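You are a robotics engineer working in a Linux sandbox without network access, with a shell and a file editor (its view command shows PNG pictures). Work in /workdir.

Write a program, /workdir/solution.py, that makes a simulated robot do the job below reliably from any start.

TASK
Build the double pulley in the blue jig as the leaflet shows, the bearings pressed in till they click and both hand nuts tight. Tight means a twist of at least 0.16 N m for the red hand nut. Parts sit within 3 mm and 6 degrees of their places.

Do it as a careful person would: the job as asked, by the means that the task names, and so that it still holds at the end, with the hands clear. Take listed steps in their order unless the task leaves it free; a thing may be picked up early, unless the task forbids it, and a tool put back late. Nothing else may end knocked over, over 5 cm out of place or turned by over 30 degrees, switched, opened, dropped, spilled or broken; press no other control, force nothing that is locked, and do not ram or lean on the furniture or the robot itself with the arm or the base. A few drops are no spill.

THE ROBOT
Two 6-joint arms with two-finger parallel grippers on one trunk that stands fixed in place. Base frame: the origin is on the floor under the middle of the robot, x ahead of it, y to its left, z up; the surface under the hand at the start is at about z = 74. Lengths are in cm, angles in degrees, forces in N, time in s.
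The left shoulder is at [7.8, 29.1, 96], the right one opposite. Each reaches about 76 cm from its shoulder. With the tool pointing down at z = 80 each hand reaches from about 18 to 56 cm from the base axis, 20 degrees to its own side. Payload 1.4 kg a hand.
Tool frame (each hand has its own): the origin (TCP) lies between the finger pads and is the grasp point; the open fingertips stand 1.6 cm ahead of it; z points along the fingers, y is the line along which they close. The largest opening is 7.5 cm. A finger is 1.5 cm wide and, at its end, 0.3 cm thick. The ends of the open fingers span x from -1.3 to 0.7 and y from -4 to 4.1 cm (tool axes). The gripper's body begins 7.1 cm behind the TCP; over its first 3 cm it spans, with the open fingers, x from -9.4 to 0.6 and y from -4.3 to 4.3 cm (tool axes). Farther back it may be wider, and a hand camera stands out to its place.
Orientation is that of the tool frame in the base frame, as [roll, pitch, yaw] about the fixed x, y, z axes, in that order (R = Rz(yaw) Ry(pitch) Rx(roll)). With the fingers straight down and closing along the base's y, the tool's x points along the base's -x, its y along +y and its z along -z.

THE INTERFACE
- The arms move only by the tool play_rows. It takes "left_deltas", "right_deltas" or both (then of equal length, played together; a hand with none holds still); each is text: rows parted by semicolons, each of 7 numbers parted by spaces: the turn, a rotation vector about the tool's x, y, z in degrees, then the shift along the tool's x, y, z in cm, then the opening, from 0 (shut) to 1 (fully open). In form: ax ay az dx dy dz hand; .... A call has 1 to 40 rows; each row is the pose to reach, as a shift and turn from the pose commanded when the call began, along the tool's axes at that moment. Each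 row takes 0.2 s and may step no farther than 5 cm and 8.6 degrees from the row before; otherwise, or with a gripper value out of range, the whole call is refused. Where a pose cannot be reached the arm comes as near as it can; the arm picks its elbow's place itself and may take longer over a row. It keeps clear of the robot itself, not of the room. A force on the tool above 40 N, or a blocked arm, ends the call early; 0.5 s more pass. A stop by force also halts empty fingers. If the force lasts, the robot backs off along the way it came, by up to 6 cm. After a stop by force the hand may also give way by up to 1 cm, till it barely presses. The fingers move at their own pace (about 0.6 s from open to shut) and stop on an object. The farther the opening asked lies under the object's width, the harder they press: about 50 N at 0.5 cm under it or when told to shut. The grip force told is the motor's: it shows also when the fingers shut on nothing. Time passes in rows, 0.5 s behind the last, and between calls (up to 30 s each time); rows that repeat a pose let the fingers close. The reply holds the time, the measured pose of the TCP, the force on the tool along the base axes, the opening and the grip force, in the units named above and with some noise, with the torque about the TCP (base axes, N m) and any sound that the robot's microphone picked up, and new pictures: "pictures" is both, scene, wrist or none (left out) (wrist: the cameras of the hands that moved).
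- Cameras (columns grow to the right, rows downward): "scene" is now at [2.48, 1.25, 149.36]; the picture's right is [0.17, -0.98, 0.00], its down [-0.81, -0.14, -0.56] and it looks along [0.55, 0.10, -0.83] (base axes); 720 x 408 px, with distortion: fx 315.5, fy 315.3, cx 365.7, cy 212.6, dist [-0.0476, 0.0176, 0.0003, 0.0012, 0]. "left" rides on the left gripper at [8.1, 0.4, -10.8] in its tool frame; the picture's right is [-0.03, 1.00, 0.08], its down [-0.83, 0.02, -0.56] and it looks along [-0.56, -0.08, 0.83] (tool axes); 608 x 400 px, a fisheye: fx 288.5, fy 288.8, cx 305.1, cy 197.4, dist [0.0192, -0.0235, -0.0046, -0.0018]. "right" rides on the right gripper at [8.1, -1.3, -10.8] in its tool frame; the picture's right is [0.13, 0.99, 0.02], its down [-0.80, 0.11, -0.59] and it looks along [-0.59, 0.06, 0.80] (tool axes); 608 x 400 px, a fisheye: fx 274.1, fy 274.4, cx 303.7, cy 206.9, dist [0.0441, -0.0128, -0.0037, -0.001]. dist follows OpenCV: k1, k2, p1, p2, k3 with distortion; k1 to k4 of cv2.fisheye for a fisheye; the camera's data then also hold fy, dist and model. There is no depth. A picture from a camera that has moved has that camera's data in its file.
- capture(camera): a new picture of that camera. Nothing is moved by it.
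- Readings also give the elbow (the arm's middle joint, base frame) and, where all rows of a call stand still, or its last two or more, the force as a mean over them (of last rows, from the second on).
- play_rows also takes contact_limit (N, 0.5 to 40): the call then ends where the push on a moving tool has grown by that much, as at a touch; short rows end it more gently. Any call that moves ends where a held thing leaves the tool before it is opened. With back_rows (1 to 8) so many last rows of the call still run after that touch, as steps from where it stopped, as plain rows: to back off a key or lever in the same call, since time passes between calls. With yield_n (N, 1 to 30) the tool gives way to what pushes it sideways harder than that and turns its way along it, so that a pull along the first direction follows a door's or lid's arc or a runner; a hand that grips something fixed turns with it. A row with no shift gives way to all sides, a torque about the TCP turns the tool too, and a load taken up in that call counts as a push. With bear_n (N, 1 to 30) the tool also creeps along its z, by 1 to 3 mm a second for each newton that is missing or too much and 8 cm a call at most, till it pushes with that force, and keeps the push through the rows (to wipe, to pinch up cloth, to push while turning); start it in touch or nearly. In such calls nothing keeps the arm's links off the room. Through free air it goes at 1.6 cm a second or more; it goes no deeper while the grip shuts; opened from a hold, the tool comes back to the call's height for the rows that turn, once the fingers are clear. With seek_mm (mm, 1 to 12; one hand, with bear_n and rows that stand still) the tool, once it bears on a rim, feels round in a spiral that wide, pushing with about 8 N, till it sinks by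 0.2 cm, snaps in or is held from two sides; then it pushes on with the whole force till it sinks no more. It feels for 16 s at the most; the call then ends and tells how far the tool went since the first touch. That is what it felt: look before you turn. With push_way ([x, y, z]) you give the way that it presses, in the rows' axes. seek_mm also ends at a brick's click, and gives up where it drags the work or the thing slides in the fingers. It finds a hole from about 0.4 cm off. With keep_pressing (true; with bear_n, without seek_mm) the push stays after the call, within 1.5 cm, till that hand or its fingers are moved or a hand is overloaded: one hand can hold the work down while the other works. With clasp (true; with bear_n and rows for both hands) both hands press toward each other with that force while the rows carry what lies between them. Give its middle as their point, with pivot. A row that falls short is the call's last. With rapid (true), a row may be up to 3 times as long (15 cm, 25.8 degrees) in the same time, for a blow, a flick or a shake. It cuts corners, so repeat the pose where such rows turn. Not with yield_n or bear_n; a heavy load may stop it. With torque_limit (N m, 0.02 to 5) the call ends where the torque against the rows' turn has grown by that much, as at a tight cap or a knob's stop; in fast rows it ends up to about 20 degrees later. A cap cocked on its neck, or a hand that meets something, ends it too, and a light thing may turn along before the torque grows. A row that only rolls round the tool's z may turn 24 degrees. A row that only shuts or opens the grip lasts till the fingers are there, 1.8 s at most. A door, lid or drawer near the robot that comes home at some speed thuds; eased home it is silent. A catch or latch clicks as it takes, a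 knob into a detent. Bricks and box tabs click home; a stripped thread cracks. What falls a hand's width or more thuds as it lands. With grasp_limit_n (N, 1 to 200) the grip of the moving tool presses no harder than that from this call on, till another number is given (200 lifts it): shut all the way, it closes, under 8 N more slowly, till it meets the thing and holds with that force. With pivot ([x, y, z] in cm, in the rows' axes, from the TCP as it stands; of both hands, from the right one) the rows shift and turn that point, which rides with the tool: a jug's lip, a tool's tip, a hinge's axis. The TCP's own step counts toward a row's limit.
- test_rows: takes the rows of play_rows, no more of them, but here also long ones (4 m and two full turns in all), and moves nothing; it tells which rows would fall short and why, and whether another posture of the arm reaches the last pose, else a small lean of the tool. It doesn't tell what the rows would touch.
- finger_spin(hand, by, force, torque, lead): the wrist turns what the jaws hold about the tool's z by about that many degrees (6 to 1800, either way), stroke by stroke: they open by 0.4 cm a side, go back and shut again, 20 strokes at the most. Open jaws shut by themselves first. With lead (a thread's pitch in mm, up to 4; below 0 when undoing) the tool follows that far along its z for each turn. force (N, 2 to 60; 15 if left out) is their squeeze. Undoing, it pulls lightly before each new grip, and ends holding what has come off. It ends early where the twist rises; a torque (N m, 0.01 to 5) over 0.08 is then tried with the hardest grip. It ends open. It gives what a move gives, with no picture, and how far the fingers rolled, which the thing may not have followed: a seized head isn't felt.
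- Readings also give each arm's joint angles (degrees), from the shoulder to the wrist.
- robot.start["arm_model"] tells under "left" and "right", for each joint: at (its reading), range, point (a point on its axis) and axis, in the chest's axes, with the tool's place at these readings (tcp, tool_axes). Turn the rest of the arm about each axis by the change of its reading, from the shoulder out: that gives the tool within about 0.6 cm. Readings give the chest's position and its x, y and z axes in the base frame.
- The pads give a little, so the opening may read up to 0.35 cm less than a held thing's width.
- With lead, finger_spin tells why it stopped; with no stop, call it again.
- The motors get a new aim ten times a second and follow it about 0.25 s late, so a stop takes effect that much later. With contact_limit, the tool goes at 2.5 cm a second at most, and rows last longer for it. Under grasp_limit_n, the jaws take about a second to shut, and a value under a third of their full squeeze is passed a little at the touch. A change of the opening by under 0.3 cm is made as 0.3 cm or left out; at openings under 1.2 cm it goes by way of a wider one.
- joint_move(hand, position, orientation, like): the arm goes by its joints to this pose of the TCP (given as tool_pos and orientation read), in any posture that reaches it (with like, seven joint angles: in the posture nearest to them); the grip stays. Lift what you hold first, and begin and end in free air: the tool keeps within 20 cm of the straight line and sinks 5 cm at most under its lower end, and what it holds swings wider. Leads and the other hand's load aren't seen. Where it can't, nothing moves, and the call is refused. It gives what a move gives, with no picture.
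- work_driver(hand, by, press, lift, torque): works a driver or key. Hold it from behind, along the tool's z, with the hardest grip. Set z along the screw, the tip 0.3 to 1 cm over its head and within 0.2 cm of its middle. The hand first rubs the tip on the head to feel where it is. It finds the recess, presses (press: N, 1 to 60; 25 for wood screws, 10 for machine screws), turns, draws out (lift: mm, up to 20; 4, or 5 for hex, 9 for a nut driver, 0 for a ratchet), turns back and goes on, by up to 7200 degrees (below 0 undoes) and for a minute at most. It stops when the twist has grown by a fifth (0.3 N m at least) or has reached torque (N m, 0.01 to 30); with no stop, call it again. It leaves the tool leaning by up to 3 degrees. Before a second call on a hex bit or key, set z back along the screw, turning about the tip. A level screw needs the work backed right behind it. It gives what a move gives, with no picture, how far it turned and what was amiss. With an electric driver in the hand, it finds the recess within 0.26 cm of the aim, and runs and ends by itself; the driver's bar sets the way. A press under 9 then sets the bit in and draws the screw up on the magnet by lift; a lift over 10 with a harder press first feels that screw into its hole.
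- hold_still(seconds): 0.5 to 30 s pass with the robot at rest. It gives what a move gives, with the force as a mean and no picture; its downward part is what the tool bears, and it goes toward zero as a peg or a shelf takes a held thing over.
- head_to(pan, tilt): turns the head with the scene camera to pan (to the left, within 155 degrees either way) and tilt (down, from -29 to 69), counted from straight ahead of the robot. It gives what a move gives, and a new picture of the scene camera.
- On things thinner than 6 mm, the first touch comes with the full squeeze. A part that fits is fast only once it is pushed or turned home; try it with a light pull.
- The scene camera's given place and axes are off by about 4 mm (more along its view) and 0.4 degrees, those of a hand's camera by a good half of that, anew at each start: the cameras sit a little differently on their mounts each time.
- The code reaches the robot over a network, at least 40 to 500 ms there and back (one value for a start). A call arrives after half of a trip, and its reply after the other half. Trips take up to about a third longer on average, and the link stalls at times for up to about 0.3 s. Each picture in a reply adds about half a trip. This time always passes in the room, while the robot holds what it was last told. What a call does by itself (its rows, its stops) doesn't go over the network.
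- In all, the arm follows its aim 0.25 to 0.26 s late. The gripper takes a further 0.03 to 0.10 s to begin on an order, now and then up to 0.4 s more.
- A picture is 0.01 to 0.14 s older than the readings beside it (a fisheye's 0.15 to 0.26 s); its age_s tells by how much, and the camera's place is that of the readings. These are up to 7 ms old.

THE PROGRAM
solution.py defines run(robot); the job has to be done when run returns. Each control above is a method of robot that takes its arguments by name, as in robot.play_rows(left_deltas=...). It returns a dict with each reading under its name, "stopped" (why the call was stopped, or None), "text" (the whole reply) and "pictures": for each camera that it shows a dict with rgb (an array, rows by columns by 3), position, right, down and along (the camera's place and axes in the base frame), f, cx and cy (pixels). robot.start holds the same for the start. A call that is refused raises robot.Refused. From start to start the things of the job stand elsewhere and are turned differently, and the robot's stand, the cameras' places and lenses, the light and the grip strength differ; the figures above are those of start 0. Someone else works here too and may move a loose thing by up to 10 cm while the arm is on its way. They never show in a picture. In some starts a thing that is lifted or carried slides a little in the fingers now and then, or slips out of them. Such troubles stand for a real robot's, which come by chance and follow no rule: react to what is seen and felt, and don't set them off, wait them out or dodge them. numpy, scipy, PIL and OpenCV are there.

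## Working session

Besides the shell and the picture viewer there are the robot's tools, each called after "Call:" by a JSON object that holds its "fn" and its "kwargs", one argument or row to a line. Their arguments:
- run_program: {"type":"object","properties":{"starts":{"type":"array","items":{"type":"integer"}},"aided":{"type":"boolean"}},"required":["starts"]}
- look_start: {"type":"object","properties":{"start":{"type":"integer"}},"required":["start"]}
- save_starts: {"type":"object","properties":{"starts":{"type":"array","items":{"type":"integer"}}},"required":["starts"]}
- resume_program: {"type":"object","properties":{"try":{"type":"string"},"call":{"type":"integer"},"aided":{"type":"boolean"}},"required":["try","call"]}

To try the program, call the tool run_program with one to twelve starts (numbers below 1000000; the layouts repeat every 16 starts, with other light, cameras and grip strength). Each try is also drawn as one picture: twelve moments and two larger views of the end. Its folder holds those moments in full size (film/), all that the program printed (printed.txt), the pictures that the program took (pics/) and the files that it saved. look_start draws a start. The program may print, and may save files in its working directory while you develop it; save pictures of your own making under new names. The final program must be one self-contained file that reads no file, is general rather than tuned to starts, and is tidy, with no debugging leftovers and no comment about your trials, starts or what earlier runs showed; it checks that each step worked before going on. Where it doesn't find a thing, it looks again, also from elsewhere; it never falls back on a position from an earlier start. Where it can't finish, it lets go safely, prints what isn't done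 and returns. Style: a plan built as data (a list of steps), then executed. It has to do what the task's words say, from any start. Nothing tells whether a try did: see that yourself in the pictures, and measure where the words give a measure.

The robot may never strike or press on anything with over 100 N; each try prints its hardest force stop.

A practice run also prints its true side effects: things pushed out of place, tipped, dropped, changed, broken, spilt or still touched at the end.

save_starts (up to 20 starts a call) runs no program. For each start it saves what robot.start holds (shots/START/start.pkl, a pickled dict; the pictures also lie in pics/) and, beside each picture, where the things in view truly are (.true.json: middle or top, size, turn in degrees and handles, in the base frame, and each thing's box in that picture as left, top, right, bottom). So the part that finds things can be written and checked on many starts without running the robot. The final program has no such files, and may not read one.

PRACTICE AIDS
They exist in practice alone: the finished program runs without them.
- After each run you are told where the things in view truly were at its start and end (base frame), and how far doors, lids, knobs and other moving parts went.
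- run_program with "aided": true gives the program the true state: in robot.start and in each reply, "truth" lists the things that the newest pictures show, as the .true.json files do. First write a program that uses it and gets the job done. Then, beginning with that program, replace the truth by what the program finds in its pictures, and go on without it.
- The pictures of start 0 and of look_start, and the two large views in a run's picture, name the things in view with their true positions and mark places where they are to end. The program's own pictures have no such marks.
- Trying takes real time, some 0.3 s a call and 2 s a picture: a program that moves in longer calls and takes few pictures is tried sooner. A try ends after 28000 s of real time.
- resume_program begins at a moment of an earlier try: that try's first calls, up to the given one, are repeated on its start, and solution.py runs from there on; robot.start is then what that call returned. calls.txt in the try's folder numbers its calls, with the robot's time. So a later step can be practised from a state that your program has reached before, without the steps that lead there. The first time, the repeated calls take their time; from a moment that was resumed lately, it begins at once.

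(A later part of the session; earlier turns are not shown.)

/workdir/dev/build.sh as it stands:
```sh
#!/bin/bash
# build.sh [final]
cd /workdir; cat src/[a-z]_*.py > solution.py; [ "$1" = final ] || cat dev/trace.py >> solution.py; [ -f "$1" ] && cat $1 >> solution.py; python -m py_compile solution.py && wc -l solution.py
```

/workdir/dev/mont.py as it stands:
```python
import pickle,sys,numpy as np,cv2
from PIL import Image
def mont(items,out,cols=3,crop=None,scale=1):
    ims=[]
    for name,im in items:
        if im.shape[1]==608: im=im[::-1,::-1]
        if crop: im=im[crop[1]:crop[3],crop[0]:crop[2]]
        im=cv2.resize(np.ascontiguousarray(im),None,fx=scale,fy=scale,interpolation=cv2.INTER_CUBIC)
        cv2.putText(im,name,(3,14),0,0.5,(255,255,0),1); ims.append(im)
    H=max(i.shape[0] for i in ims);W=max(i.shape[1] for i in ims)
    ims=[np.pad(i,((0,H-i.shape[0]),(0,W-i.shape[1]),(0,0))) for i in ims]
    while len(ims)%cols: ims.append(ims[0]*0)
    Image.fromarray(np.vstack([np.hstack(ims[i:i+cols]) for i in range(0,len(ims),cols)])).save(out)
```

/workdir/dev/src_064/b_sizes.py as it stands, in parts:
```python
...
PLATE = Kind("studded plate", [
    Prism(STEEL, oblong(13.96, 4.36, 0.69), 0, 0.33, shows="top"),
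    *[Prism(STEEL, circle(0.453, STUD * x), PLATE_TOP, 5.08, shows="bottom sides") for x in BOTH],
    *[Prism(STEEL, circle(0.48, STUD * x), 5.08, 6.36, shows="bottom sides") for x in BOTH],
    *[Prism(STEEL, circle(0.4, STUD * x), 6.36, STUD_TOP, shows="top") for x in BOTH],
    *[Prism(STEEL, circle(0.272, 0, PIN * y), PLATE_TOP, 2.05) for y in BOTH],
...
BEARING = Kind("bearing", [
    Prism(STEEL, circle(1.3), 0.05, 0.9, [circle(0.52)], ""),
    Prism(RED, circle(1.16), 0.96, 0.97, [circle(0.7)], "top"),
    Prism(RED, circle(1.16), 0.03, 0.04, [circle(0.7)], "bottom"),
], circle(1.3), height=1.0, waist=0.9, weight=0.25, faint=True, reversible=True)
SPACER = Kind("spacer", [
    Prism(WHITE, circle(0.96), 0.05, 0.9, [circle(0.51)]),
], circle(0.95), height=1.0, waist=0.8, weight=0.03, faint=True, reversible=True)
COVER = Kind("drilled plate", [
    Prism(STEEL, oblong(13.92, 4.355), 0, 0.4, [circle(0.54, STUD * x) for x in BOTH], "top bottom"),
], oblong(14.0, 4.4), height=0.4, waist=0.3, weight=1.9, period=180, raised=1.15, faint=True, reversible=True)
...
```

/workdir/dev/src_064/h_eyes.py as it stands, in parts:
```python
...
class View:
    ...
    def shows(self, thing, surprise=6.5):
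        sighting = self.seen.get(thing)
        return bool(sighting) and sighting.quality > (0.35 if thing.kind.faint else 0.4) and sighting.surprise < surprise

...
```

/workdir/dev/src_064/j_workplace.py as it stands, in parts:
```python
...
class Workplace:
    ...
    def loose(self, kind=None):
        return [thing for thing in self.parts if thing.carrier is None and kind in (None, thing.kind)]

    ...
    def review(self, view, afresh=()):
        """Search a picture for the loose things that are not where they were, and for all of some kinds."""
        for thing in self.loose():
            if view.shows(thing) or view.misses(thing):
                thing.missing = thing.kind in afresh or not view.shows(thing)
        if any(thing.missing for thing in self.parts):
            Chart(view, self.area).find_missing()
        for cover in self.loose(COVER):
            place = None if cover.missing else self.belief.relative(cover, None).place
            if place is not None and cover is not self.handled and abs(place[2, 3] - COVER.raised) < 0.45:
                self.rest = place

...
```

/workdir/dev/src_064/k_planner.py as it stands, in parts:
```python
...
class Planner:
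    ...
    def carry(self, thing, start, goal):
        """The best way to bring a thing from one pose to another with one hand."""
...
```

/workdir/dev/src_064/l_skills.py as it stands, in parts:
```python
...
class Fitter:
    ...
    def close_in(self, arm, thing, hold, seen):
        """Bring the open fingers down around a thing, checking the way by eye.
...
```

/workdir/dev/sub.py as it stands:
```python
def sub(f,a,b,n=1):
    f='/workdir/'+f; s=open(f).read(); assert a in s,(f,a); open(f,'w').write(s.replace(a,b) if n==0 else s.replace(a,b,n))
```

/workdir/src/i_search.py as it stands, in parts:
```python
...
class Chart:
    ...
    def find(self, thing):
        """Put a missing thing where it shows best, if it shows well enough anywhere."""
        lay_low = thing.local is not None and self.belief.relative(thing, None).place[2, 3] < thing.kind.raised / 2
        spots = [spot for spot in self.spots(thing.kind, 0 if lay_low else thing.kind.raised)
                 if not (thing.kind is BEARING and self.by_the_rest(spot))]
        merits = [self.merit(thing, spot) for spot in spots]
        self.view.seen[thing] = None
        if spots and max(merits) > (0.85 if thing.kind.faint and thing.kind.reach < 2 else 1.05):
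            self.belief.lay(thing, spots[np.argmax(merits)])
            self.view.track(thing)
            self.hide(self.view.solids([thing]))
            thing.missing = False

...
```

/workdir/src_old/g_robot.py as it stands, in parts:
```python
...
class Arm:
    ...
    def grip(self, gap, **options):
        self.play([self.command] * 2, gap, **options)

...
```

```bash
cd /workdir && python3 - <<'E'
import sys; sys.path.insert(0,'dev')
from sub import sub
sub('src/i_search.py',"""        if spots and max(merits) > (0.85 if thing.kind.faint and thing.kind.reach < 2 else 1.05):""","""        if spots and max(merits) > {BEARING: 0.85, SPACER: 0.85, PLATE: 1.12}.get(thing.kind, 1.05):""")
sub('src/j_workplace.py','''        """Search a picture for the loose things that are not where they were, and for all of some kinds."""
''','''        """Search a picture for the loose things that are not where they were, and for all of some kinds."""
        if view.camera == "scene" and any(plate.missing for plate in self.loose(PLATE)):
            afresh = (*afresh, COVER)  # the studded plate may have been taken for the drilled one
''')
E
cat dev/fm.py; grep -n "" runs/064_start270/calls.txt | awk 'NR%40==0' | cut -c1-40 | tr '\n' ';'; ls runs/064_start270/pics/*.png | wc -l; sed -n 1,300p src/l_skills.py
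```

```text
import sys,glob,numpy as np
from PIL import Image
from mont import mont
run,a,b=sys.argv[1],int(sys.argv[2]),int(sys.argv[3]); step=int(sys.argv[4]) if len(sys.argv)>4 else 1
fs=[f for f in sorted(glob.glob(f'/workdir/runs/{run}/pics/*.png')) if a<=int(f.split('/')[-1][:3])<=b][::step]
mont([(f.split('/')[-1],np.array(Image.open(f).convert('RGB'))) for f in fs],'v0.png',cols=5,crop=(150,60,450,320))
40:40 120.3 s capture;80:80 214.2 s play_rows;120:120 305.5 s play_rows;160:160 418.6 s play_rows;200:200 532.2 s play_rows;240:240 617.4 s play_rows;280:280 707.7 s play_rows;320:320 795.7 s capture;360:360 880.5 s play_rows;400:400 973.9 s play_rows;440:440 1097.4 s capture;480:480 1192.5 s play_rows;520:520 1274.8 s play_rows;560:560 1366.4 s play_rows;600:600 1479.6 s play_rows;640:640 1645.8 s play_rows;680:680 1805.7 s play_rows;720:720 1938.1 s play_rows;760:760 2097.2 s capture;800:800 2220.0 s play_rows;287
# --------------------------------------------------------------------------------------
# Handling the parts.
# --------------------------------------------------------------------------------------


@dataclass
class Seat:
    """Where a part belongs. Heights are those of its foot over the studded plate's."""
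    height: float
    mouth: float  # the height at which it has to find a pin or a rim on its way down
    lean: float  # how far it may seem to lean when it lies right
    play: float = 0.6  # how far aside it can be once it is past a mouth
    short: float = 0.0  # how much higher it may stay till it is pressed or screwed down


SEATS = {
    PLATE: Seat(0.0, 0.52, lean=1.4, play=0.3),
    GUARD: Seat(PLATE_TOP, 2.05, lean=5),
    BUSH: Seat(PLATE_TOP, STUD_TOP, lean=10),
    WHEEL: Seat(1.2, STUD_TOP, lean=5),
    BEARING: Seat(2.65, STUD_TOP, lean=14, short=0.65),
    SPACER: Seat(3.65, STUD_TOP, lean=14),
    COVER: Seat(4.65, STUD_TOP, lean=3),
    NUT: Seat(5.9, STUD_TOP, lean=8, short=0.28),
}
BUSH_TOP, NUT_HOME, THREAD = 2.55, 5.05, 0.15
SNUG, TIGHT = 0.12, 0.4  # twists in N m; the second is the 0.16 asked for and an allowance for the joints' friction
ON_BEARING = Grip(BEARING.height, 0.0, 1.4)
# How far a held thing, and a bearing in the mouth of its wheel, may stir from one look to the next.
IN_FINGERS = np.r_[0.02, 0.01, 0.02, np.radians([0.4, 1.0, 0.4])]
IN_WHEEL = spread(0.005, 0.04, 0.5, 0)


class Fitter:
    def __init__(self, robot):
        self.body = Body(robot)
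        self.belief, self.workplace = self.body.belief, Workplace(self.body)
        self.fitted, self.clicked, self.snug, self.tried = {}, set(), set(), []

    # Looking.

    def watch(self, arm, thing, stir=spread(0.04, 0.0, 0.0, 0.6)):
        view = View(self.body, arm.side)
        view.follow(thing, stir)
        return view

    def watch_load(self, arm):
        """Make sure that the held thing is still there, and see how it sits in the fingers."""
        if not self.holds(arm):
            raise Setback(f"the {arm.held.kind.name} slipped out of the fingers")
        View(self.body, arm.side).follow(arm.held, IN_FINGERS, arm.place @ pose(PINCH))

    @staticmethod
    def holds(arm):
        return arm.held is not None and arm.opening > arm.held_width - 0.45

    def survey(self):
        self.workplace.survey()

    # Taking and leaving.

    def take(self, carry):
        thing, arm, name = carry.thing, self.body.use(carry.side), carry.thing.kind.name
        planned = self.belief.place(thing) @ carry.hold
        self.tried.append(planned)
        arm.travel(planned, carry.grip.gap)
        view = self.watch(arm, thing)
        self.workplace.review(view)
        if thing.missing or np.abs(difference(self.belief.place(thing) @ carry.hold, planned) / spread(1.5, 1.5, 15, 15)).max() > 1:
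            raise Setback(f"the {name} is not where it was")
        self.close_in(arm, thing, carry.hold, seen=view.shows(thing))
        self.grasp(arm, thing, carry.grip)
        arm.glide(arm.within_reach(shifted(arm.place, 3 * Z)), stride=0.7)
        self.watch_load(arm)
        return arm

    def close_in(self, arm, thing, hold, seen):
        """Bring the open fingers down around a thing, checking the way by eye.
        It may be hidden from near by only if it has just been seen from above."""
        place = self.belief.relative(thing, None).place
        tips = apply(place @ hold, FINGERTIPS)[:, 2].min()
        hold = inverse(place) @ shifted(place @ hold, max(0.1 - tips, 0) * Z)
        held_up = np.clip(0.25 - tips, 0, 0.15)  # the table may stop the fingertips so much short
        height = clearance = apply(place, thing.kind.rims * self.belief.scale)[:, 2].max() - tips + 0.9
        for attempt in range(9):
            arm.glide(shifted(self.belief.place(thing) @ hold, height * Z), stride=1.0 if height else 0.5)
            view = self.watch(arm, thing)
            seen = seen or view.shows(thing, surprise=9)
            if height and (view.misses(thing) or not seen):
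                thing.missing = True
                raise Setback(f"the {thing.kind.name} does not show between the fingers")
            error = difference(arm.place, self.belief.place(thing) @ hold)[:3]
            error[2] -= np.clip(error[2], 0, held_up)
            if not height and np.abs(error).max() < 0.14 + 0.007 * attempt ** 2:
                return
            blocked = np.abs(error[:2]).max() > 0.35 + 0.05 * attempt if height else error[2] > 0.6
            height = clearance if blocked else 0.0
        raise Setback(f"the fingers do not get round the {thing.kind.name}")

    def grasp(self, arm, thing, grip):
        arm.shut()
        if abs(arm.opening - grip.width * self.belief.scale) > grip.leeway:
            width = arm.opening
            arm.open(grip.gap)
            raise Setback(f"the fingers shut to {width:.1f} cm, which does not suit the {thing.kind.name}")
        load, pinch = self.belief.relative(thing, arm.side), pose(apply(arm.place, PINCH))
        across = self.belief.place(thing)[:3, np.abs(load.place[1, :3]).argmax()]
        skew = wrapped(heading(arm.place[:3, 1]) - heading(across), 180) * any(grip.skews)
        self.belief.put(thing, arm.side, Estimate(inverse(arm.place) @ spin(pinch[:3, 3], skew) @ arm.place) @ load)
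        arm.held, arm.grip, arm.held_width, self.workplace.handled = thing, grip, arm.opening, thing
        self.belief.unsettle(thing, spread(0.12, 0.02, 0.7, 3.0), pinch)
        View(self.body, arm.side).follow(thing, spread(0.03, 0.01, 0.3, 1.2), pinch)

    def release(self, arm):
        thing = arm.held
        self.belief.hand_over(thing, None)
        arm.open(arm.grip.gap)
        return thing

    def set_down(self, arm, place):
        arm.travel(place @ inverse(arm.load))
        for height, stride in ((1.2, 1.0), (-0.1, 0.25)):
            self.watch_load(arm)
            arm.glide(shifted(place @ inverse(arm.load), height * Z), stride)
        self.release(arm)
        arm.rise()

    def move_over(self, carry):
        """Stand a thing at another place on the table."""
        arm, thing = self.take(carry), carry.thing
        _, place = Planner(self.workplace).leave(arm, carry.goal, lift=2.5)
        self.set_down(arm, place)
        self.belief.lay(thing, pose(self.belief.place(thing)[:3, 3] * [1, 1, 0], place[:3, :3]))
        if not self.watch(arm, thing).shows(thing):
            raise Setback(f"the {thing.kind.name} does not stand where it was put")
        self.workplace.handled = None

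    def stand_up_strays(self):
        """Bring whatever has fallen back upright on the table. From upside down, that takes two turns."""
        for _ in range(5):
            self.workplace.account()
            strays = self.workplace.strays()
            if not strays:
                return
            carry, self.workplace.handled = Planner(self.workplace).righting(strays[0]), strays[0]
            if carry.cost > UNFIT:
                raise Setback(f"no hand can get at the fallen {carry.thing.kind.name}")
            self.take(carry)
            self.let_go()
        raise Setback("a fallen part does not stand up")

    def gather(self):
        """Move the parts that the pulley would later bar the hand from."""
        self.stand_up_strays()
        for thing in self.workplace.loose():
            if thing.missing or thing.kind is PLATE:
                continue
            now, later = Planner(self.workplace), Planner(self.workplace, finished=True)
            place = self.belief.place(thing)
            if later.carry(thing, place, place).cost > now.carry(thing, place, place).cost + 12:
                carry = now.relay(thing, self.seat(thing.kind, 0), later)
                if carry.cost < UNFIT:
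                    self.move_over(carry)

    # Fitting.

    @property
    def base(self):
        return self.fitted.get((PLATE, 0), self.workplace.jig)

    def seat_estimate(self, kind, stud, height=None):
        height = (SEATS[kind].height if height is None else height) + (FLOOR if self.base.kind is JIG else 0)
        return self.belief.frame(self.base) @ self.belief.scaled(pose([stud * STUD, 0, height]))

    def seat(self, kind, stud, height=None):
        return self.seat_estimate(kind, stud, height).place

    def landing(self, kind, stud):
        return self.seat(kind, stud, SEATS[kind].height + SEATS[kind].short)

    def fetch(self, kind, stud):
        """Get a part of a kind into a hand that can bring it to its seat, if need be by way of the table."""
        for _ in range(4):
            self.stand_up_strays()
            things = self.workplace.supply(kind)
            if self.workplace.strays():
                continue
            planner, seat = Planner(self.workplace), self.landing(kind, stud)
            direct = min((planner.carry(thing, self.belief.place(thing), seat) for thing in things), key=lambda c: c.cost)
            relay = planner.relay(direct.thing, seat, planner)
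            if min(direct.cost, relay.cost) > UNFIT:
                direct.thing.missing = True
                raise Setback(f"no hand can get at the {kind.name}")
            if direct.cost <= relay.cost:
                return self.take(direct)
            self.move_over(relay)
        raise Setback(f"the {kind.name} does not come within reach")

    def fit(self, kind, stud):
        """Put a part of a kind on its seat: on one of the studs (1 or -1) or midway between them (0)."""
        if self.fell_into_place(kind, stud):
            return
        arm, seat = self.fetch(kind, stud), SEATS[kind]
        cost, landing = Planner(self.workplace).leave(arm, self.landing(kind, stud), lift=7)
        if cost > UNFIT:
            raise Setback(f"the {kind.name} sits badly in the fingers")
        turned = inverse(self.landing(kind, stud)) @ landing

        def goal(height):
            return self.seat(kind, stud, height) @ turned

        self.tried.append(landing @ inverse(arm.load))
        arm.travel(landing @ inverse(arm.load))
        self.watch_load(arm)
        if not self.enter(arm, goal, seat.mouth, attempts=5):
            raise Setback(f"the {kind.name} does not go on")
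        if kind is WHEEL:
            self.enter(arm, goal, BUSH_TOP, attempts=1)
        if kind is NUT:
            arm.orbit(arm.place, goal(seat.height)[:3, 3], -30 * eased(10), push=1.5)
        else:
            self.slide_down(arm, goal, seat.height + seat.short)
        if not self.confirm(arm, self.release(arm), stud, seat.short):
            raise Setback(f"the {kind.name} does not lie on its seat")

    def fell_into_place(self, kind, stud):
        """Whether a part that was lost over its seat has come to lie on it."""
        landing, seat = self.landing(kind, stud), SEATS[kind]
        self.workplace.account(landing)
        for thing in self.workplace.at_hand(kind):
            off = inverse(landing) @ self.belief.place(thing)
            askew = 0 if stud else abs(wrapped(heading(off[:3, 0]), 180))
            if np.abs(off[:3, 3]).max() < 0.5 + seat.short / 2 and tilt(off) < seat.lean + 2 and askew < 8:
                return self.confirm(self.body.in_use, thing, stud, seat.short)
        return False

    def offset(self, thing, goal):
        return difference(self.belief.place(thing), goal)

    def enter(self, arm, goal, mouth, attempts):
        """Lower the held thing past a height at which it has to find a pin or a rim. Returns whether it got past."""
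        thing, seat, drift = arm.held, SEATS[arm.held.kind], np.zeros(3)
        depth, sure_depth = min(mouth - seat.height, 1.0), min(mouth - seat.height - seat.short, 1.0)

        def lower():
            arm.glide(shifted(goal(mouth - depth), -drift) @ inverse(arm.load), stride=0.15)

        def passed():
            self.watch_base(arm)
            offset = self.offset(thing, goal(mouth))
            return offset[2] < -sure_depth / 2 and np.abs(offset[:2]).max() < seat.play

        for attempt in range(attempts):
            for _ in range(3):
                arm.glide(goal(mouth + 0.65) @ inverse(arm.load))
                self.watch_base(arm)
                if np.abs(self.offset(thing, goal(mouth))[:2]).max() < 0.25:
                    break
            lower()
            if passed():
                return True
            miss = self.offset(thing, goal(mouth))[:3]
            drift += miss * [1, 1, 0] / (attempt + 2)
            if abs(miss[2]) < depth / 2 and thing.kind is not PLATE:
                resting = self.seat_estimate(thing.kind, 0, mouth - 0.04).inverse() @ self.belief.frame(thing)
                self.belief.settle(resting, spread(np.inf, 0.08, np.inf, np.inf))
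            level = mouth + self.offset(thing, goal(mouth))[2] - 0.15 * depth
            arm.rub(goal(level) @ inverse(arm.load), push=1.0 + depth, radius=0.35 + 0.07 * attempt,
                    twist=min(12 / thing.kind.reach, 5) if thing.kind.period == 180 else 0)
            if passed():
                return True
            if self.offset(thing, goal(level))[2] < 0:
                lower()
                if passed():
                    return True
        return False

    def stir_base(self):
        """Allow for the play that the studded plate has in the jig."""
        if self.base.kind is PLATE:
            self.belief.unsettle(self.base, spread(0.05, 0, 0, 0.35))

    def watch_base(self, arm):
        self.stir_base()
        self.watch_load(arm)

    def slide_down(self, arm, goal, height):
        """Lower the held thing along its pin. If it binds because the fingers hold it askew, it will sink once they open."""
        arm.glide(goal(height) @ inverse(arm.load), stride=0.3)
        for push in (2.0, 4.0):
            self.watch_base(arm)
            short = self.offset(arm.held, goal(height))[2]
            if short < 0.35:
                return
            arm.rub(goal(height + short - 0.35) @ inverse(arm.load), push, radius=0.15, twist=0, turns=2)

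    def confirm(self, arm, thing, stud, short=0.0):
        """Rise and see whether a thing lies on its seat, or at most so far short of it. If so, it counts as fitted."""
        kind, belief = thing.kind, self.belief
        turned = Estimate(pose(axes=turn(Z, heading(belief.relative(thing, self.base).place[:3, 0]))))
```

```bash
cd /workdir/dev && ls ../runs/064_start270/pics/*.png | xargs -n1 basename | sort -n | tr '\n' ' ' | cut -c2300-4200; python3 fm.py 064_start270 620 790 2
```

```text
_right.png 456_right.png 458_right.png 460_right.png 462_right.png 464_right.png 474_left.png 477_left.png 480_left.png 482_left.png 486_left.png 489_left.png 492_left.png 494_left.png 496_left.png 498_left.png 500_left.png 502_left.png 505_left.png 507_left.png 509_left.png 511_left.png 513_left.png 516_left.png 518_left.png 520_left.png 522_left.png 524_left.png 526_left.png 528_left.png 530_left.png 532_left.png 534_left.png 538_left.png 540_left.png 542_left.png 544_left.png 546_left.png 548_left.png 550_left.png 552_left.png 554_left.png 556_left.png 559_left.png 561_left.png 563_left.png 565_left.png 568_left.png 570_left.png 572_left.png 574_left.png 576_left.png 578_left.png 580_left.png 583_left.png 585_left.png 587_left.png 589_left.png 591_left.png 594_left.png 596_left.png 598_left.png 601_left.png 603_left.png 605_left.png 608_left.png 610_left.png 612_left.png 614_left.png 618_left.png 620_left.png 622_left.png 624_left.png 626_left.png 628_left.png 630_left.png 634_left.png 636_left.png 638_left.png 640_left.png 642_left.png 646_left.png 648_left.png 654_left.png 661_left.png 667_left.png 673_left.png 680_left.png 686_left.png 692_left.png 699_left.png 705_left.png 711_left.png 717_left.png 724_left.png 730_left.png 737_left.png 743_left.png 756_left.png 760_right.png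 767_right.png 773_right.png 779_right.png 786_right.png 792_right.png 799_right.png 805_right.png 812_right.png 818_right.png 824_right.png 830_right.png 837_right.png 843_right.png 849_right.png 855_right.png 873_right.png 876_left.png 884_left.png 
```

View /workdir/dev/v0.png

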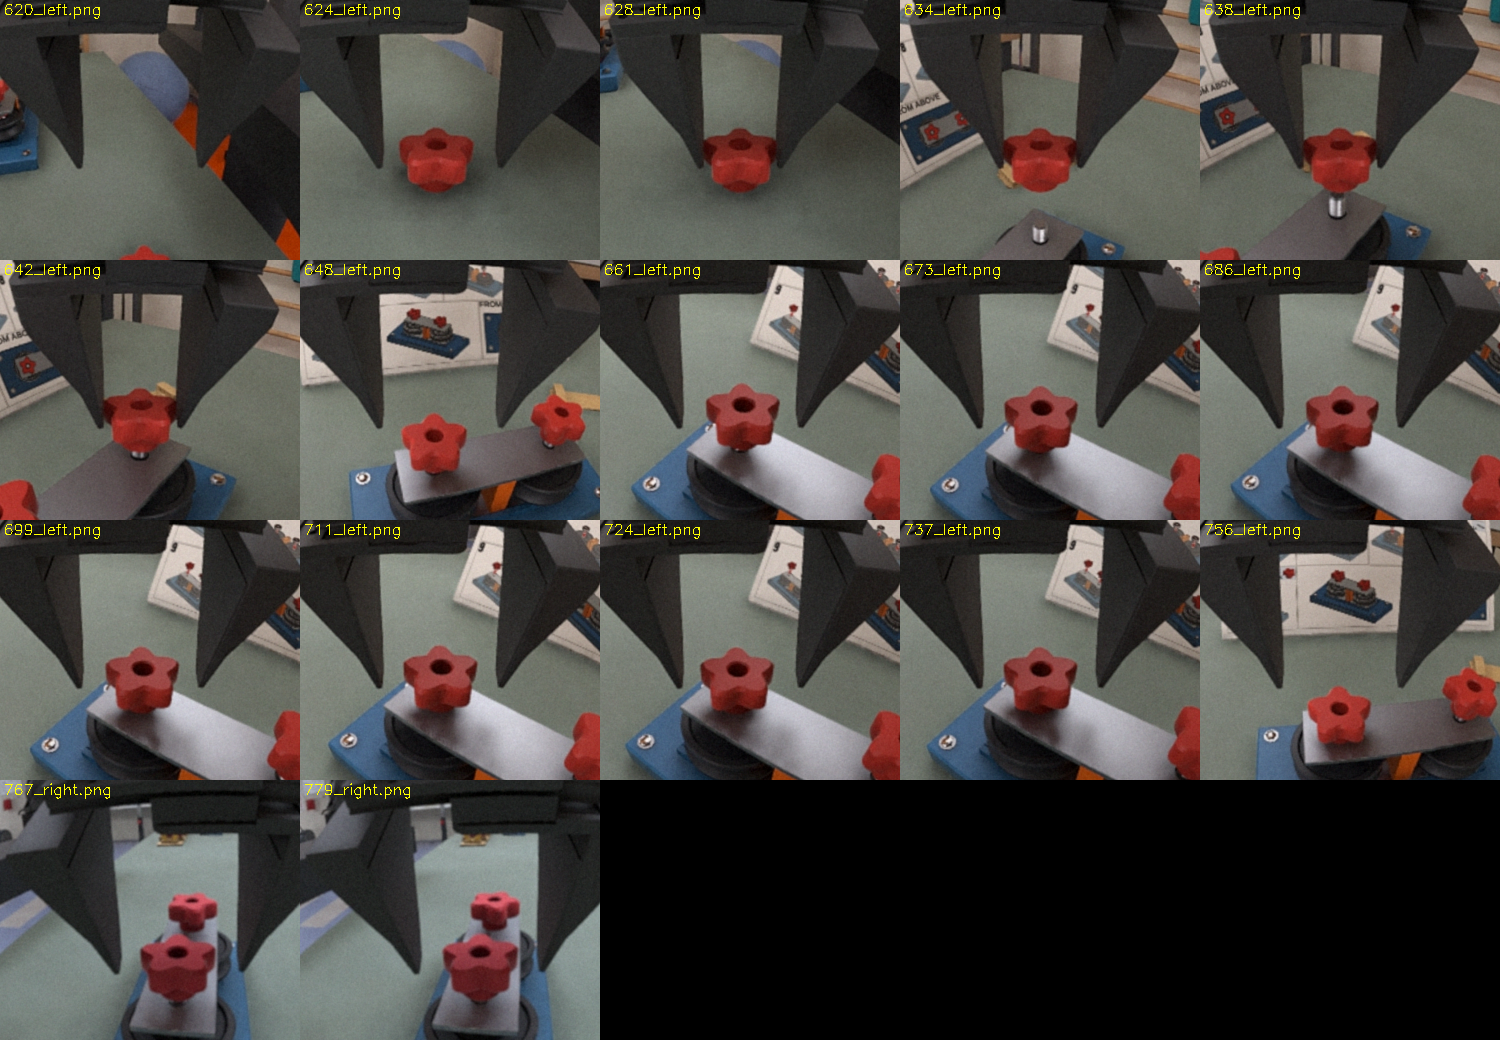

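```bash
cd /workdir/dev && python3 fm.py 064_start270 456 585 3
```

```text
(no output)
```

View /workdir/dev/v0.png

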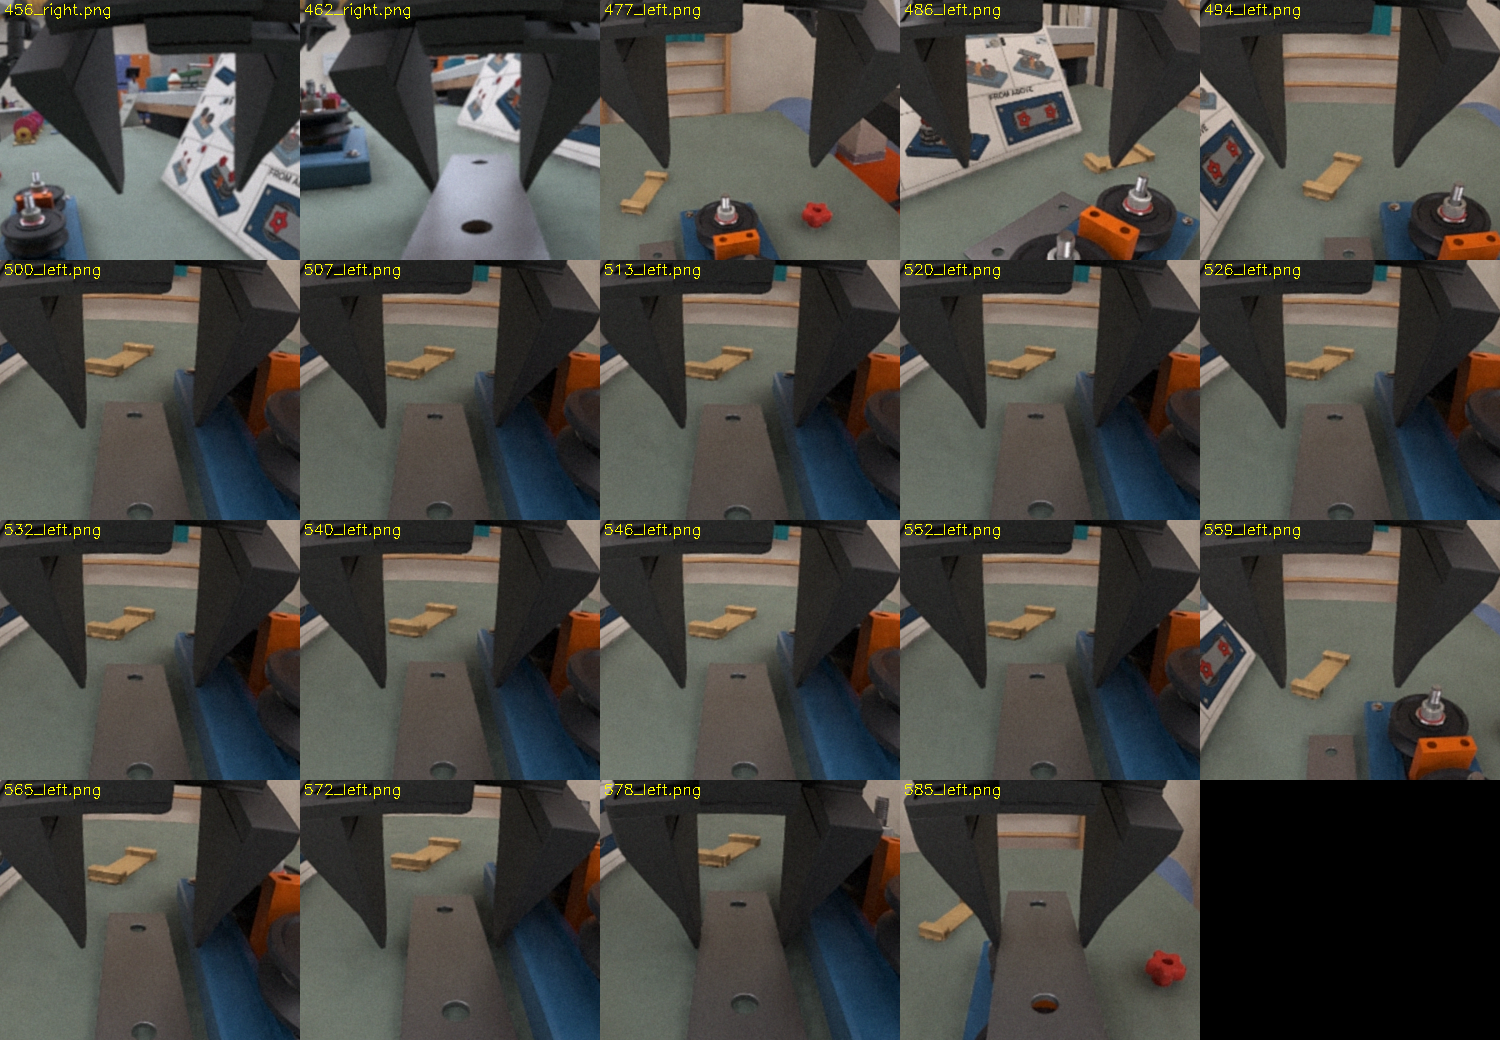

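```bash
cd /workdir && cat src/k_planner.py
```

```text
# --------------------------------------------------------------------------------------
# Choosing an arm and a hold. Every choice has a cost, and the cheapest is taken.
# --------------------------------------------------------------------------------------

UNFIT = 60.0  # from this cost on, a choice is not to be tried
CAMERA = np.array([8.4, 0, -11.4])
PITCHES = np.arange(0, 51, 5)
LOW_PITCHES = (-30, 48)  # between these the hand clears the table while its fingertips touch it


@dataclass(eq=False)
class Grip:
    """A way to take a part: with the fingertips so far above its foot, at a spot of this width."""
    low: float
    width: float
    gap: float
    yaws: tuple = (0,)
    rolls: tuple = (0,)
    along: float = 0.0
    steepest: float = 50.0  # at a greater pitch the camera sees the part's seat too flat
    skews: tuple = (0,)  # turns by which the fingers may come askew; shutting them turns the part straight
    leeway: float = 0.35  # how far from the width the shut fingers may stop

    def hold(self, scale, yaw, pitch, roll=0.0):
        """The tool's pose in the part's frame."""
        axes = turn(Z, yaw) @ turn(X, roll) @ tool_axes(0, pitch)
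        height = self.low * scale - ((FINGERTIPS - PINCH) @ axes[2]).min() - self.width / 2 * abs(axes[2, 1])
        return pose([self.along * scale, 0, height] - axes @ PINCH, axes)


GRIPS = {
    PLATE: [Grip(2.6, 0.9, 4.0, yaws=tuple(range(0, 360, 15)), along=STUD, steepest=30)],
    GUARD: [Grip(2.7, 1.35, 3.5, yaws=(90,)), Grip(2.7, 4.15, 6.0),
            Grip(2.2, 1.35, 5.5, yaws=(90,), skews=(-30, -20, 20, 30))],
    BUSH: [Grip(1.15, 1.62, 3.5)],
    WHEEL: [Grip(0.4, 6.9, FULL_OPENING)],
    BEARING: [Grip(0.2, 2.45, 4.0)],
    SPACER: [Grip(0.2, 1.78, 3.5)],
    COVER: [Grip(-0.05, 4.32, 5.7, rolls=(-4, 0, 4)),
            Grip(-0.05, 4.32, 7.0, rolls=(-4, 0, 4), skews=(-28, -20, -10, 10, 20, 28))],
    NUT: [Grip(1.13, 3.9, 6.0, steepest=28), Grip(1.13, 3.9, 6.0, yaws=(180,), along=0.9, steepest=0)],
}
BY_FLANGE = Grip(-0.1, 2.5, 4.2)


def stray_grips(kind, scale):
    """Grips for a part that lies anyhow, each with the pose in the part about whose y the hand may be pitched."""
    ways = [(grip, [grip.along, 0, grip.low + 0.7], 0) for grip in ([BY_FLANGE] if kind is BUSH else GRIPS[kind])]
    if kind is not PLATE:
        ways.append((Grip(0, kind.height, kind.height + 2), kind.middle, 90))
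    for (grip, point, roll), skew in itertools.product(ways, (-30, -15, 0, 15, 30) if kind.reach < 3 else (0,)):
        on_faces = kind is GUARD or roll == 90
        gap, leeway = min(grip.gap + 0.03 * abs(skew), FULL_OPENING), min(0.7 * grip.width, 1.2)
        yield replace(grip, gap=gap, skews=(skew * on_faces,), leeway=leeway), pose(np.multiply(point, scale), turn(X, roll + skew))


def hand_spheres(gap):
    """Spheres that fill the fingers, the gripper, the wrist and the camera, as rows of centre and radius."""
    rows = [[*CAMERA, 2.3], [-4.4, 0, -16.6, 4.5], [-4.4, 0, -24, 5]]
    rows += [[x, 3.0 * side, -9.8, 3.0] for x in (-6.5, -2.3) for side in BOTH]
    for z, count in ((1.45, 2), (0.8, 3), (0, 3), (-1, 4), (-2, 4), (-3.2, 4), (-5, 5)):
        radius = np.interp(z, FINGER_FRONT[4:, 1], FINGER_FRONT[4:, 0]) / 2
        front = np.interp(z, FINGER_PAD[3:, 1], FINGER_PAD[3:, 0])
        rows += [[x, side * (gap / 2 + radius), z, radius]
                 for x in np.linspace(front + radius, FINGER_PAD[0, 0] - radius, count) for side in BOTH]
    return np.array(rows)


@dataclass
class Block:
    """An obstacle: a box around a pose, with its upright edges rounded."""
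    place: np.ndarray
    half: np.ndarray
    corner: float = 0.0

    def distance(self, points):
        beyond = np.abs(apply(inverse(self.place), points)) - self.half + [self.corner, self.corner, 0]
        aside = np.linalg.norm(np.maximum(beyond[..., :2], 0), axis=-1) + np.minimum(beyond[..., :2].max(axis=-1), 0)
        both = np.stack([aside - self.corner, beyond[..., 2]])
        return np.linalg.norm(np.maximum(both, 0), axis=0) + np.minimum(both.max(axis=0), 0)


ROBOT_SHELF = Block(pose([0, 0, 85]), np.array([18, 42, 15]))


@dataclass
class Carry:
    """How to bring a thing to a pose with one hand."""
    cost: float
    thing: Thing
    side: str = None
    grip: Grip = None
    hold: np.ndarray = None
    goal: np.ndarray = None


class Planner:
    """Rates tool poses in the workplace as it is now, or with the finished pulley in the jig."""

    def __init__(self, workplace, finished=False):
        self.workplace, self.belief, self.rated = workplace, workplace.belief, {}
        self.blocks, scale = [ROBOT_SHELF], self.belief.scale
        for thing in self.belief.known():
            for prism in thing.kind.prisms if thing.carrier not in SHOULDERS else []:
                half = np.r_[np.ptp(prism.loops[0], axis=0), prism.high - prism.low] / 2 * scale
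                corner = half[:2].min() * (len(prism.loops[0]) > 16)
                self.blocks.append(Block(self.belief.place(thing) @ pose(prism.centre * scale), half, corner))
        if workplace.rest is not None:
            self.blocks.append(Block(self.belief.place(None) @ workplace.rest @ pose(-0.9 * Z), np.array([5.5, 4, 0.4]), 3))
        if finished:
            self.blocks.append(Block(self.belief.place(workplace.jig) @ pose(4.7 * Z), np.array([8.1, 3.5, 4.7]), 3.5))

    def awkwardness(self, side, tools):
        """The cost of the arm's posture at tool poses: near its joints' ends, or stretched."""
        angles = self.belief.angles_for(side, tools)
        margin = joint_margin(angles)
        return (np.maximum(14 - margin, 0) ** 2 / 25 + np.maximum(58 - angles[:, 2], 0) ** 2 / 120
                + np.maximum(38 - angles[:, 2], 0) ** 2 / 4 + (angles[:, 5] / 90) ** 2 + UNFIT * (margin < 1.5))

    def crowding(self, tools, gap):
        """The cost of what the hand comes near at tool poses."""
        spheres = hand_spheres(gap)
        centres, radii = spheres[:, :3] @ tools[:, :3, :3].transpose(0, 2, 1) + tools[:, None, :3, 3], spheres[:, 3]
        heights = centres[..., 2] - self.belief.table
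        distances = [0.87 * self.workplace.to_leaflet[cells(centres)] + 0.45 * heights, heights + 9 * (spheres[:, 2] > 0.5)]
        distances += [block.distance(centres) for block in self.blocks if block.distance(tools[0, :3, 3]) < 22]
        wanted = np.clip(radii, 0.7, 1.5)
        lacks = np.array([np.maximum(1 - (distance - radii) / wanted, 0).max(axis=1) for distance in distances])
        return (2 * lacks ** 2 + 40 * np.maximum(lacks - 1, 0)).sum(axis=0)

    def staleness(self, tools):
        """The cost of being like a tool pose that was tried in vain."""
        gaps = (tools[:, None] - np.reshape(self.workplace.failed, (-1, 4, 4))) / [0.4, 0.4, 0.4, 4]
        return 4 * np.exp(-np.square(gaps).sum(axis=(2, 3))).sum(axis=1)

    def costs(self, side, tools, gap, lift):
        """The cost of working at tool poses and of rising from them by so much."""
        flat = tools.reshape(-1, 4, 4)
        costs = np.maximum(self.awkwardness(side, flat), self.awkwardness(side, pose(lift * Z) @ flat))
        rolled = np.degrees(np.abs(flat[:, 2, 1])) / 4
        costs += ((pitch_of(flat) - 15) / 20) ** 2 + np.minimum(rolled ** 2, 20 + rolled) + self.staleness(flat)
        if (costs < UNFIT).any():
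            costs[costs < UNFIT] += self.crowding(flat[costs < UNFIT], gap)
        return costs.reshape(tools.shape[:-2])

    def rate(self, side, kind, grip, place, skews=(0,)):
        """All holds of a grip, and their costs with the part at a pose. Holds in a column are alike for the part."""
        key = side, grip, place.tobytes(), skews
        if key not in self.rated:
            turns = np.array(list(itertools.product(range(0, 360, kind.period or 15), skews)))
            holds = [grip.hold(self.belief.scale, *angles) for angles in itertools.product(grip.yaws, PITCHES, grip.rolls)]
            holds = np.array([pose(axes=turn(Z, angle)) @ holds for angle in turns.sum(axis=1)])
            if np.linalg.norm((place - self.belief.place(self.workplace.jig))[:2, 3]) < 6:
                costs = 2 * self.costs(side, place @ holds, grip.gap, lift=7) + np.maximum(pitch_of(holds) - grip.steepest, 0)
            else:
                costs = self.costs(side, place @ holds, grip.gap, lift=2.5)
            self.rated[key] = holds, costs + 0.35 * np.abs(turns[:, 1:])
        return self.rated[key]

    def carry(self, thing, start, goal):
        """The best way to bring a thing from one pose to another with one hand."""
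        options = []
        for side, grip in itertools.product(SHOULDERS, GRIPS[thing.kind]):
            holds, taking = self.rate(side, thing.kind, grip, start, grip.skews)
            totals = taking + self.rate(side, thing.kind, grip, goal)[1].min(axis=0)
            if start[2, 3] < self.belief.table + 0.5:
                # Rolled, a hand touches the bare table with one finger while the other is still too high.
                totals += 300 * np.abs(holds[..., 2, 1])
            options.append(Carry(totals.min(), thing, side, grip, holds[np.unravel_index(totals.argmin(), totals.shape)], goal))
        return min(options, key=lambda option: option.cost)

    def leave(self, arm, place, lift):
        """The cost and the best of the poses that look the same as a given one, for the thing in a hand."""
        places = np.array([place @ pose(axes=turn(Z, yaw)) for yaw in range(0, 360, arm.held.kind.period or 10)])
        costs = self.costs(arm.side, places @ inverse(arm.load), arm.grip.gap, lift)
        return costs.min(), places[costs.argmin()]

    def free_points(self, kind):
        """Points on the bare table, spread over the arms' reach, with room for a part and the fingers."""
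        points = GROUND[::6, ::6] + (self.belief.table + 0.5) * Z
        inland = depth_in(self.workplace.area)[::6, ::6]
        room = np.min([inland, *(block.distance(points) for block in self.blocks)], axis=0)
        merit = np.minimum(room - kind.reach, 4) + ramp(inland, 0, 10) - np.linalg.norm((points[..., :2] - [38, 0]) / [15, 30], axis=-1)
        merit[room < min(kind.reach + 1, room.max())] = -np.inf
        for _ in range(10):
            point = points[np.unravel_index(merit.argmax(), merit.shape)]
            if np.isfinite(merit.max()):
                yield point - 0.5 * Z
            merit[np.linalg.norm(points - point, axis=-1) < 7] = -np.inf

    def relay(self, thing, goal, later):
        """The best first leg of a way that leads by a place on the table; `later` rates taking it up again."""
        options = [Carry(np.inf, thing)]
        for point, yaw in itertools.product(later.free_points(thing.kind), range(0, thing.kind.period or 1, 30)):
            place = pose(point, turn(Z, yaw))
            options.append(self.carry(thing, self.belief.place(thing), place))
            options[-1].cost += max(self.carry(thing, place, goal).cost, later.carry(thing, place, place).cost / 2)
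            options[-1].cost += 4 + 5 * thing.kind.raised
        return min(options, key=lambda option: option.cost)

    def righting(self, thing):
        """The best way to take a thing that lies askew: if it can be, so that the hand can then turn it upright."""
        kind, place, options = thing.kind, self.belief.place(thing), [Carry(np.inf, thing)]
        for grip, spot in stray_grips(kind, self.belief.scale):
            yaws = {sum(turns) % 360 for turns in itertools.product(grip.yaws, range(0, 360, kind.period or 5), (0, 180))}
            holds = np.array([spot @ pose(axes=tool_axes(0, pitch)) @ pose(-PINCH) for pitch in range(-180, 180, 4)])
            holds = np.vstack([spin(spot[:3, 3], yaw) @ holds for yaw in yaws])
            tools, beyond = place @ holds, pitch_of(holds) - np.clip(pitch_of(holds), *LOW_PITCHES)
            lean = np.degrees(np.arccos(np.cos(np.radians(beyond)) * spot[2, 2]))
            on_table = (place @ spot)[2, 3] < self.belief.table + 1.6
            drawbacks = 0.35 * (lean - max(tilt(place) - 90, 0)) + (wrapped(tilt(spot), 90) / 12) ** 2
            drawbacks += on_table * 100 * np.abs(tools[:, 2, 1])
            apt = (tools[:, 2, 2] < -0.6) & (drawbacks < UNFIT)
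            for side in SHOULDERS if apt.any() else ():
                costs = self.costs(side, tools[apt], grip.gap, lift=2.5)
                costs = np.where(costs < UNFIT, (costs + drawbacks[apt]) / 2, costs)
                options.append(Carry(costs.min(), thing, side, grip, holds[apt][costs.argmin()], place))
        return min(options, key=lambda option: option.cost)

    def resting(self, arm):
        """The best pose in which to lay the held thing on the table, as nearly upright as the hand can turn it.
        If that leaves it on its side, it is laid where a hand can take it for the next turn."""
        kind, load, scale, options = arm.held.kind, arm.load, self.belief.scale, []
        upright, spare = pitch_of(inverse(load)), 4.5 * max(apply(inverse(load), PINCH)[2] - 1.2, 0)
        axes = tool_axes(0, np.clip(upright, LOW_PITCHES[0] - spare, LOW_PITCHES[1] + spare))
        if kind.height < kind.reach and abs(load[1, 2]) > 0.7:
            # A flat thing that is held by its faces is leaned so far that it tips on to its foot.
            leanings = [turn(X, roll) @ tool_axes(0, pitch_of(arm.place)) for roll in (-35, 35)]
            axes = min(leanings, key=lambda axes: tilt(pose(axes=axes) @ load))
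        lowest = (np.vstack([apply(load, kind.rims * scale), FINGERTIPS]) @ axes[2]).min()
        tool = pose(-(axes @ apply(load, kind.middle * scale)) * [1, 1, 0] - lowest * Z, axes)
        retake = tool if tilt(tool @ load) < 14 else pose(tool[:3, 3], tool_axes(heading(-(tool @ load)[:3, 2]), 45))
        for point in self.free_points(kind):
            spots = np.array([pose(point, turn(Z, yaw)) for yaw in range(0, 360, 15)])
            later = np.min([self.costs(side, spots @ retake, arm.grip.gap, lift=2.5) for side in SHOULDERS], axis=0)
            costs = self.costs(arm.side, spots @ tool, arm.grip.gap, lift=2.5) + np.minimum(later, 30) + 0.3 * len(options)
            options.append((costs.min(), spots[costs.argmin()] @ tool @ load))
        return min(options, key=lambda option: option[0])[1]

    def viewpoints(self, point, kind):
        """An arm, and tool poses from which its camera sees a thing at a point from near by and from different sides."""
        yaws, stances = np.arange(0, 360, 15), [(20, 0, 4), (20, 0, 8), (30, 7, 5), (35, 14, 7)]
        tools = np.array([[pose(point, turn(Z, yaw)) @ pose([-back, 0, kind.reach + up], tool_axes(0, pitch))
                           for pitch, back, up in stances] for yaw in yaws])
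        radii = {side: np.linalg.norm((point - shoulder)[:2]) for side, shoulder in SHOULDERS.items()}
        side, chosen = min((side for side in radii if radii[side] > 22), key=radii.get), []
        sight_lines = np.linspace(point, tools[..., :3, :3] @ CAMERA + tools[..., :3, 3], 20)[1 + int(kind.reach):]
        hidden = np.min([block.distance(sight_lines) for block in self.blocks], axis=(0, 1)) < -0.2
        costs = self.costs(side, tools, FULL_OPENING, lift=2.5) + 1.5 * np.arange(len(stances)) + 25 * hidden
        while len(chosen) < 3 and costs.min() < UNFIT:
            best = np.unravel_index(costs.argmin(), costs.shape)
            chosen.append(tools[best])
            costs += 20 * ramp(np.abs(wrapped(yaws - yaws[best[0]])), 60, 0)[:, None]
        return side, chosen

    def sweep(self, place, grip, span):
        """The cost, arm, pitch and first yaw with which a hand best goes clockwise round a part by a span."""
        options, yaws = [], np.arange(-180, 180, 12)
        for side, pitch in itertools.product(SHOULDERS, (5, 10, 15, 20, 25, 30)):
            holds = np.array([grip.hold(self.belief.scale, yaw, pitch) for yaw in yaws])
            costs = self.costs(side, pose(place[:3, 3]) @ holds, grip.gap, lift=1)
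            worst = np.max([np.roll(costs, shift) for shift in range(span // 12 + 1)], axis=0)
            options.append((worst.min(), side, pitch, yaws[worst.argmin()]))
        return min(options)
```

```bash
cd /workdir && grep -n "close_in" src/*.py dev/p_*.py dev/trace.py; python3 - <<'E'
import sys; sys.path.insert(0,'dev')
from sub import sub
sub('src/l_skills.py',"self.close_in(arm, thing, carry.hold, seen=view.shows(thing))","self.close_in(arm, thing, carry.grip, carry.hold, seen=view.shows(thing))")
sub('src/l_skills.py',"def close_in(self, arm, thing, hold, seen):","def close_in(self, arm, thing, grip, hold, seen):")
sub('src/l_skills.py',"""            height = clearance if blocked else 0.0
""","""            if blocked and not height and attempt > 2 and arm.gap > grip.width * self.belief.scale + 1:
                arm.gap -= 0.4  # a finger may be landing on something beside the part
            height = clearance if blocked else 0.0
""")
E
dev/build.sh
```

```text
src/l_skills.py:71:        self.close_in(arm, thing, carry.hold, seen=view.shows(thing))
src/l_skills.py:77:    def close_in(self, arm, thing, hold, seen):
2362 solution.py
```

Call:
{"fn": "run_program", "kwargs": {
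  "starts": [262,270]
}}

```text
start 262: the program ran to its end; ended at 1619 s after 644 calls; force stops 0; side effects: none; picture: runs/066_start262/film.png
truly, at the start (base frame, cm): studded side plate middle [54.4, 37.3, 76.4], turned -11.0 degrees; orange cable guard middle [33.5, 27.4, 75.3], turned -29.0 degrees; drilled side plate middle [51.9, -21.8, 74.6], turned -65.0 degrees; brass bush middle [46.6, 24.7, 74.3], turned -55.0 degrees; black pulley wheel middle [37.9, 35.9, 74.3], turned -4.0 degrees; white spacer middle [45.1, 19.1, 73.7], turned 48.0 degrees; brass bush middle [31.6, 13.5, 74.3], turned 45.0 degrees; black pulley wheel middle [39.2, -21.2, 74.3], turned 107.0 degrees; white spacer middle [36.7, -9.8, 73.7], turned -110.0 degrees; ball bearing middle [53.0, 8.3, 73.7], turned -149.0 degrees; red hand nut middle [32.4, -31.2, 74.4], turned -173.0 degrees; ball bearing middle [30.9, 8.6, 73.7], turned -105.0 degrees; red hand nut middle [33.0, 0.2, 74.4], turned 67.0 degrees; plate rest middle [52.2, -22.2, 73.8], turned -92.0 degrees
truly, at the end (base frame, cm): studded side plate middle [45.6, 4.7, 78.3], turned -90.0 degrees; orange cable guard middle [45.6, 4.7, 77.6], turned -89.0 degrees; drilled side plate middle [45.6, 4.7, 79.9], turned 90.0 degrees; black pulley wheel middle [45.6, 9.2, 77.4], turned -78.0 degrees; black pulley wheel middle [45.6, 0.2, 77.4], turned 149.0 degrees; red hand nut middle [45.7, 0.1, 81.3], turned -35.0 degrees; red hand nut middle [45.5, 9.0, 81.3], turned -107.0 degrees; yellow weight plate middle [31.6, 85.9, 76.9], turned 1.0 degrees; red weight plate middle [31.5, 90.3, 78.8], turned 1.0 degrees
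The pulley is built.

start 270: the program ran to its end; ended at 1917 s after 685 calls; force stops 0; side effects: none; picture: runs/066_start270/film.png
truly, at the start (base frame, cm): studded side plate middle [48.6, 33.6, 77.6], turned 165.0 degrees; orange cable guard middle [34.5, 22.7, 76.5], turned -18.0 degrees; drilled side plate middle [60.0, -13.3, 75.8], turned 78.0 degrees; brass bush middle [50.9, 16.9, 75.5], turned -48.0 degrees; black pulley wheel middle [56.8, -1.7, 75.5], turned -95.0 degrees; white spacer middle [53.0, 3.8, 74.9], turned 148.0 degrees; brass bush middle [43.6, -42.8, 75.5], turned 158.0 degrees; black pulley wheel middle [51.8, -22.4, 75.5], turned -93.0 degrees; white spacer middle [49.5, -9.9, 74.9], turned -9.0 degrees; ball bearing middle [39.6, 30.6, 74.9], turned -93.0 degrees; red hand nut middle [35.8, -6.3, 75.6], turned 78.0 degrees; ball bearing middle [53.1, -31.9, 74.9], turned 5.0 degrees; red hand nut middle [27.9, 28.3, 75.6], turned -94.0 degrees
truly, at the end (base frame, cm): studded side plate middle [46.5, 2.5, 79.5], turned 102.0 degrees; orange cable guard middle [46.5, 2.5, 78.8], turned -78.0 degrees; drilled side plate middle [46.6, 2.5, 81.0], turned 102.0 degrees; black pulley wheel middle [47.4, -1.9, 78.6], turned -74.0 degrees; black pulley wheel middle [45.6, 6.8, 78.6], turned -32.0 degrees; red hand nut middle [45.5, 6.8, 82.4], turned -135.0 degrees; red hand nut middle [47.5, -2.0, 82.4], turned -67.0 degrees
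The pulley is built.
```

```bash
cd /workdir && dev/build.sh final && cp -r src dev/src_067
```

```text
2285 solution.py
```

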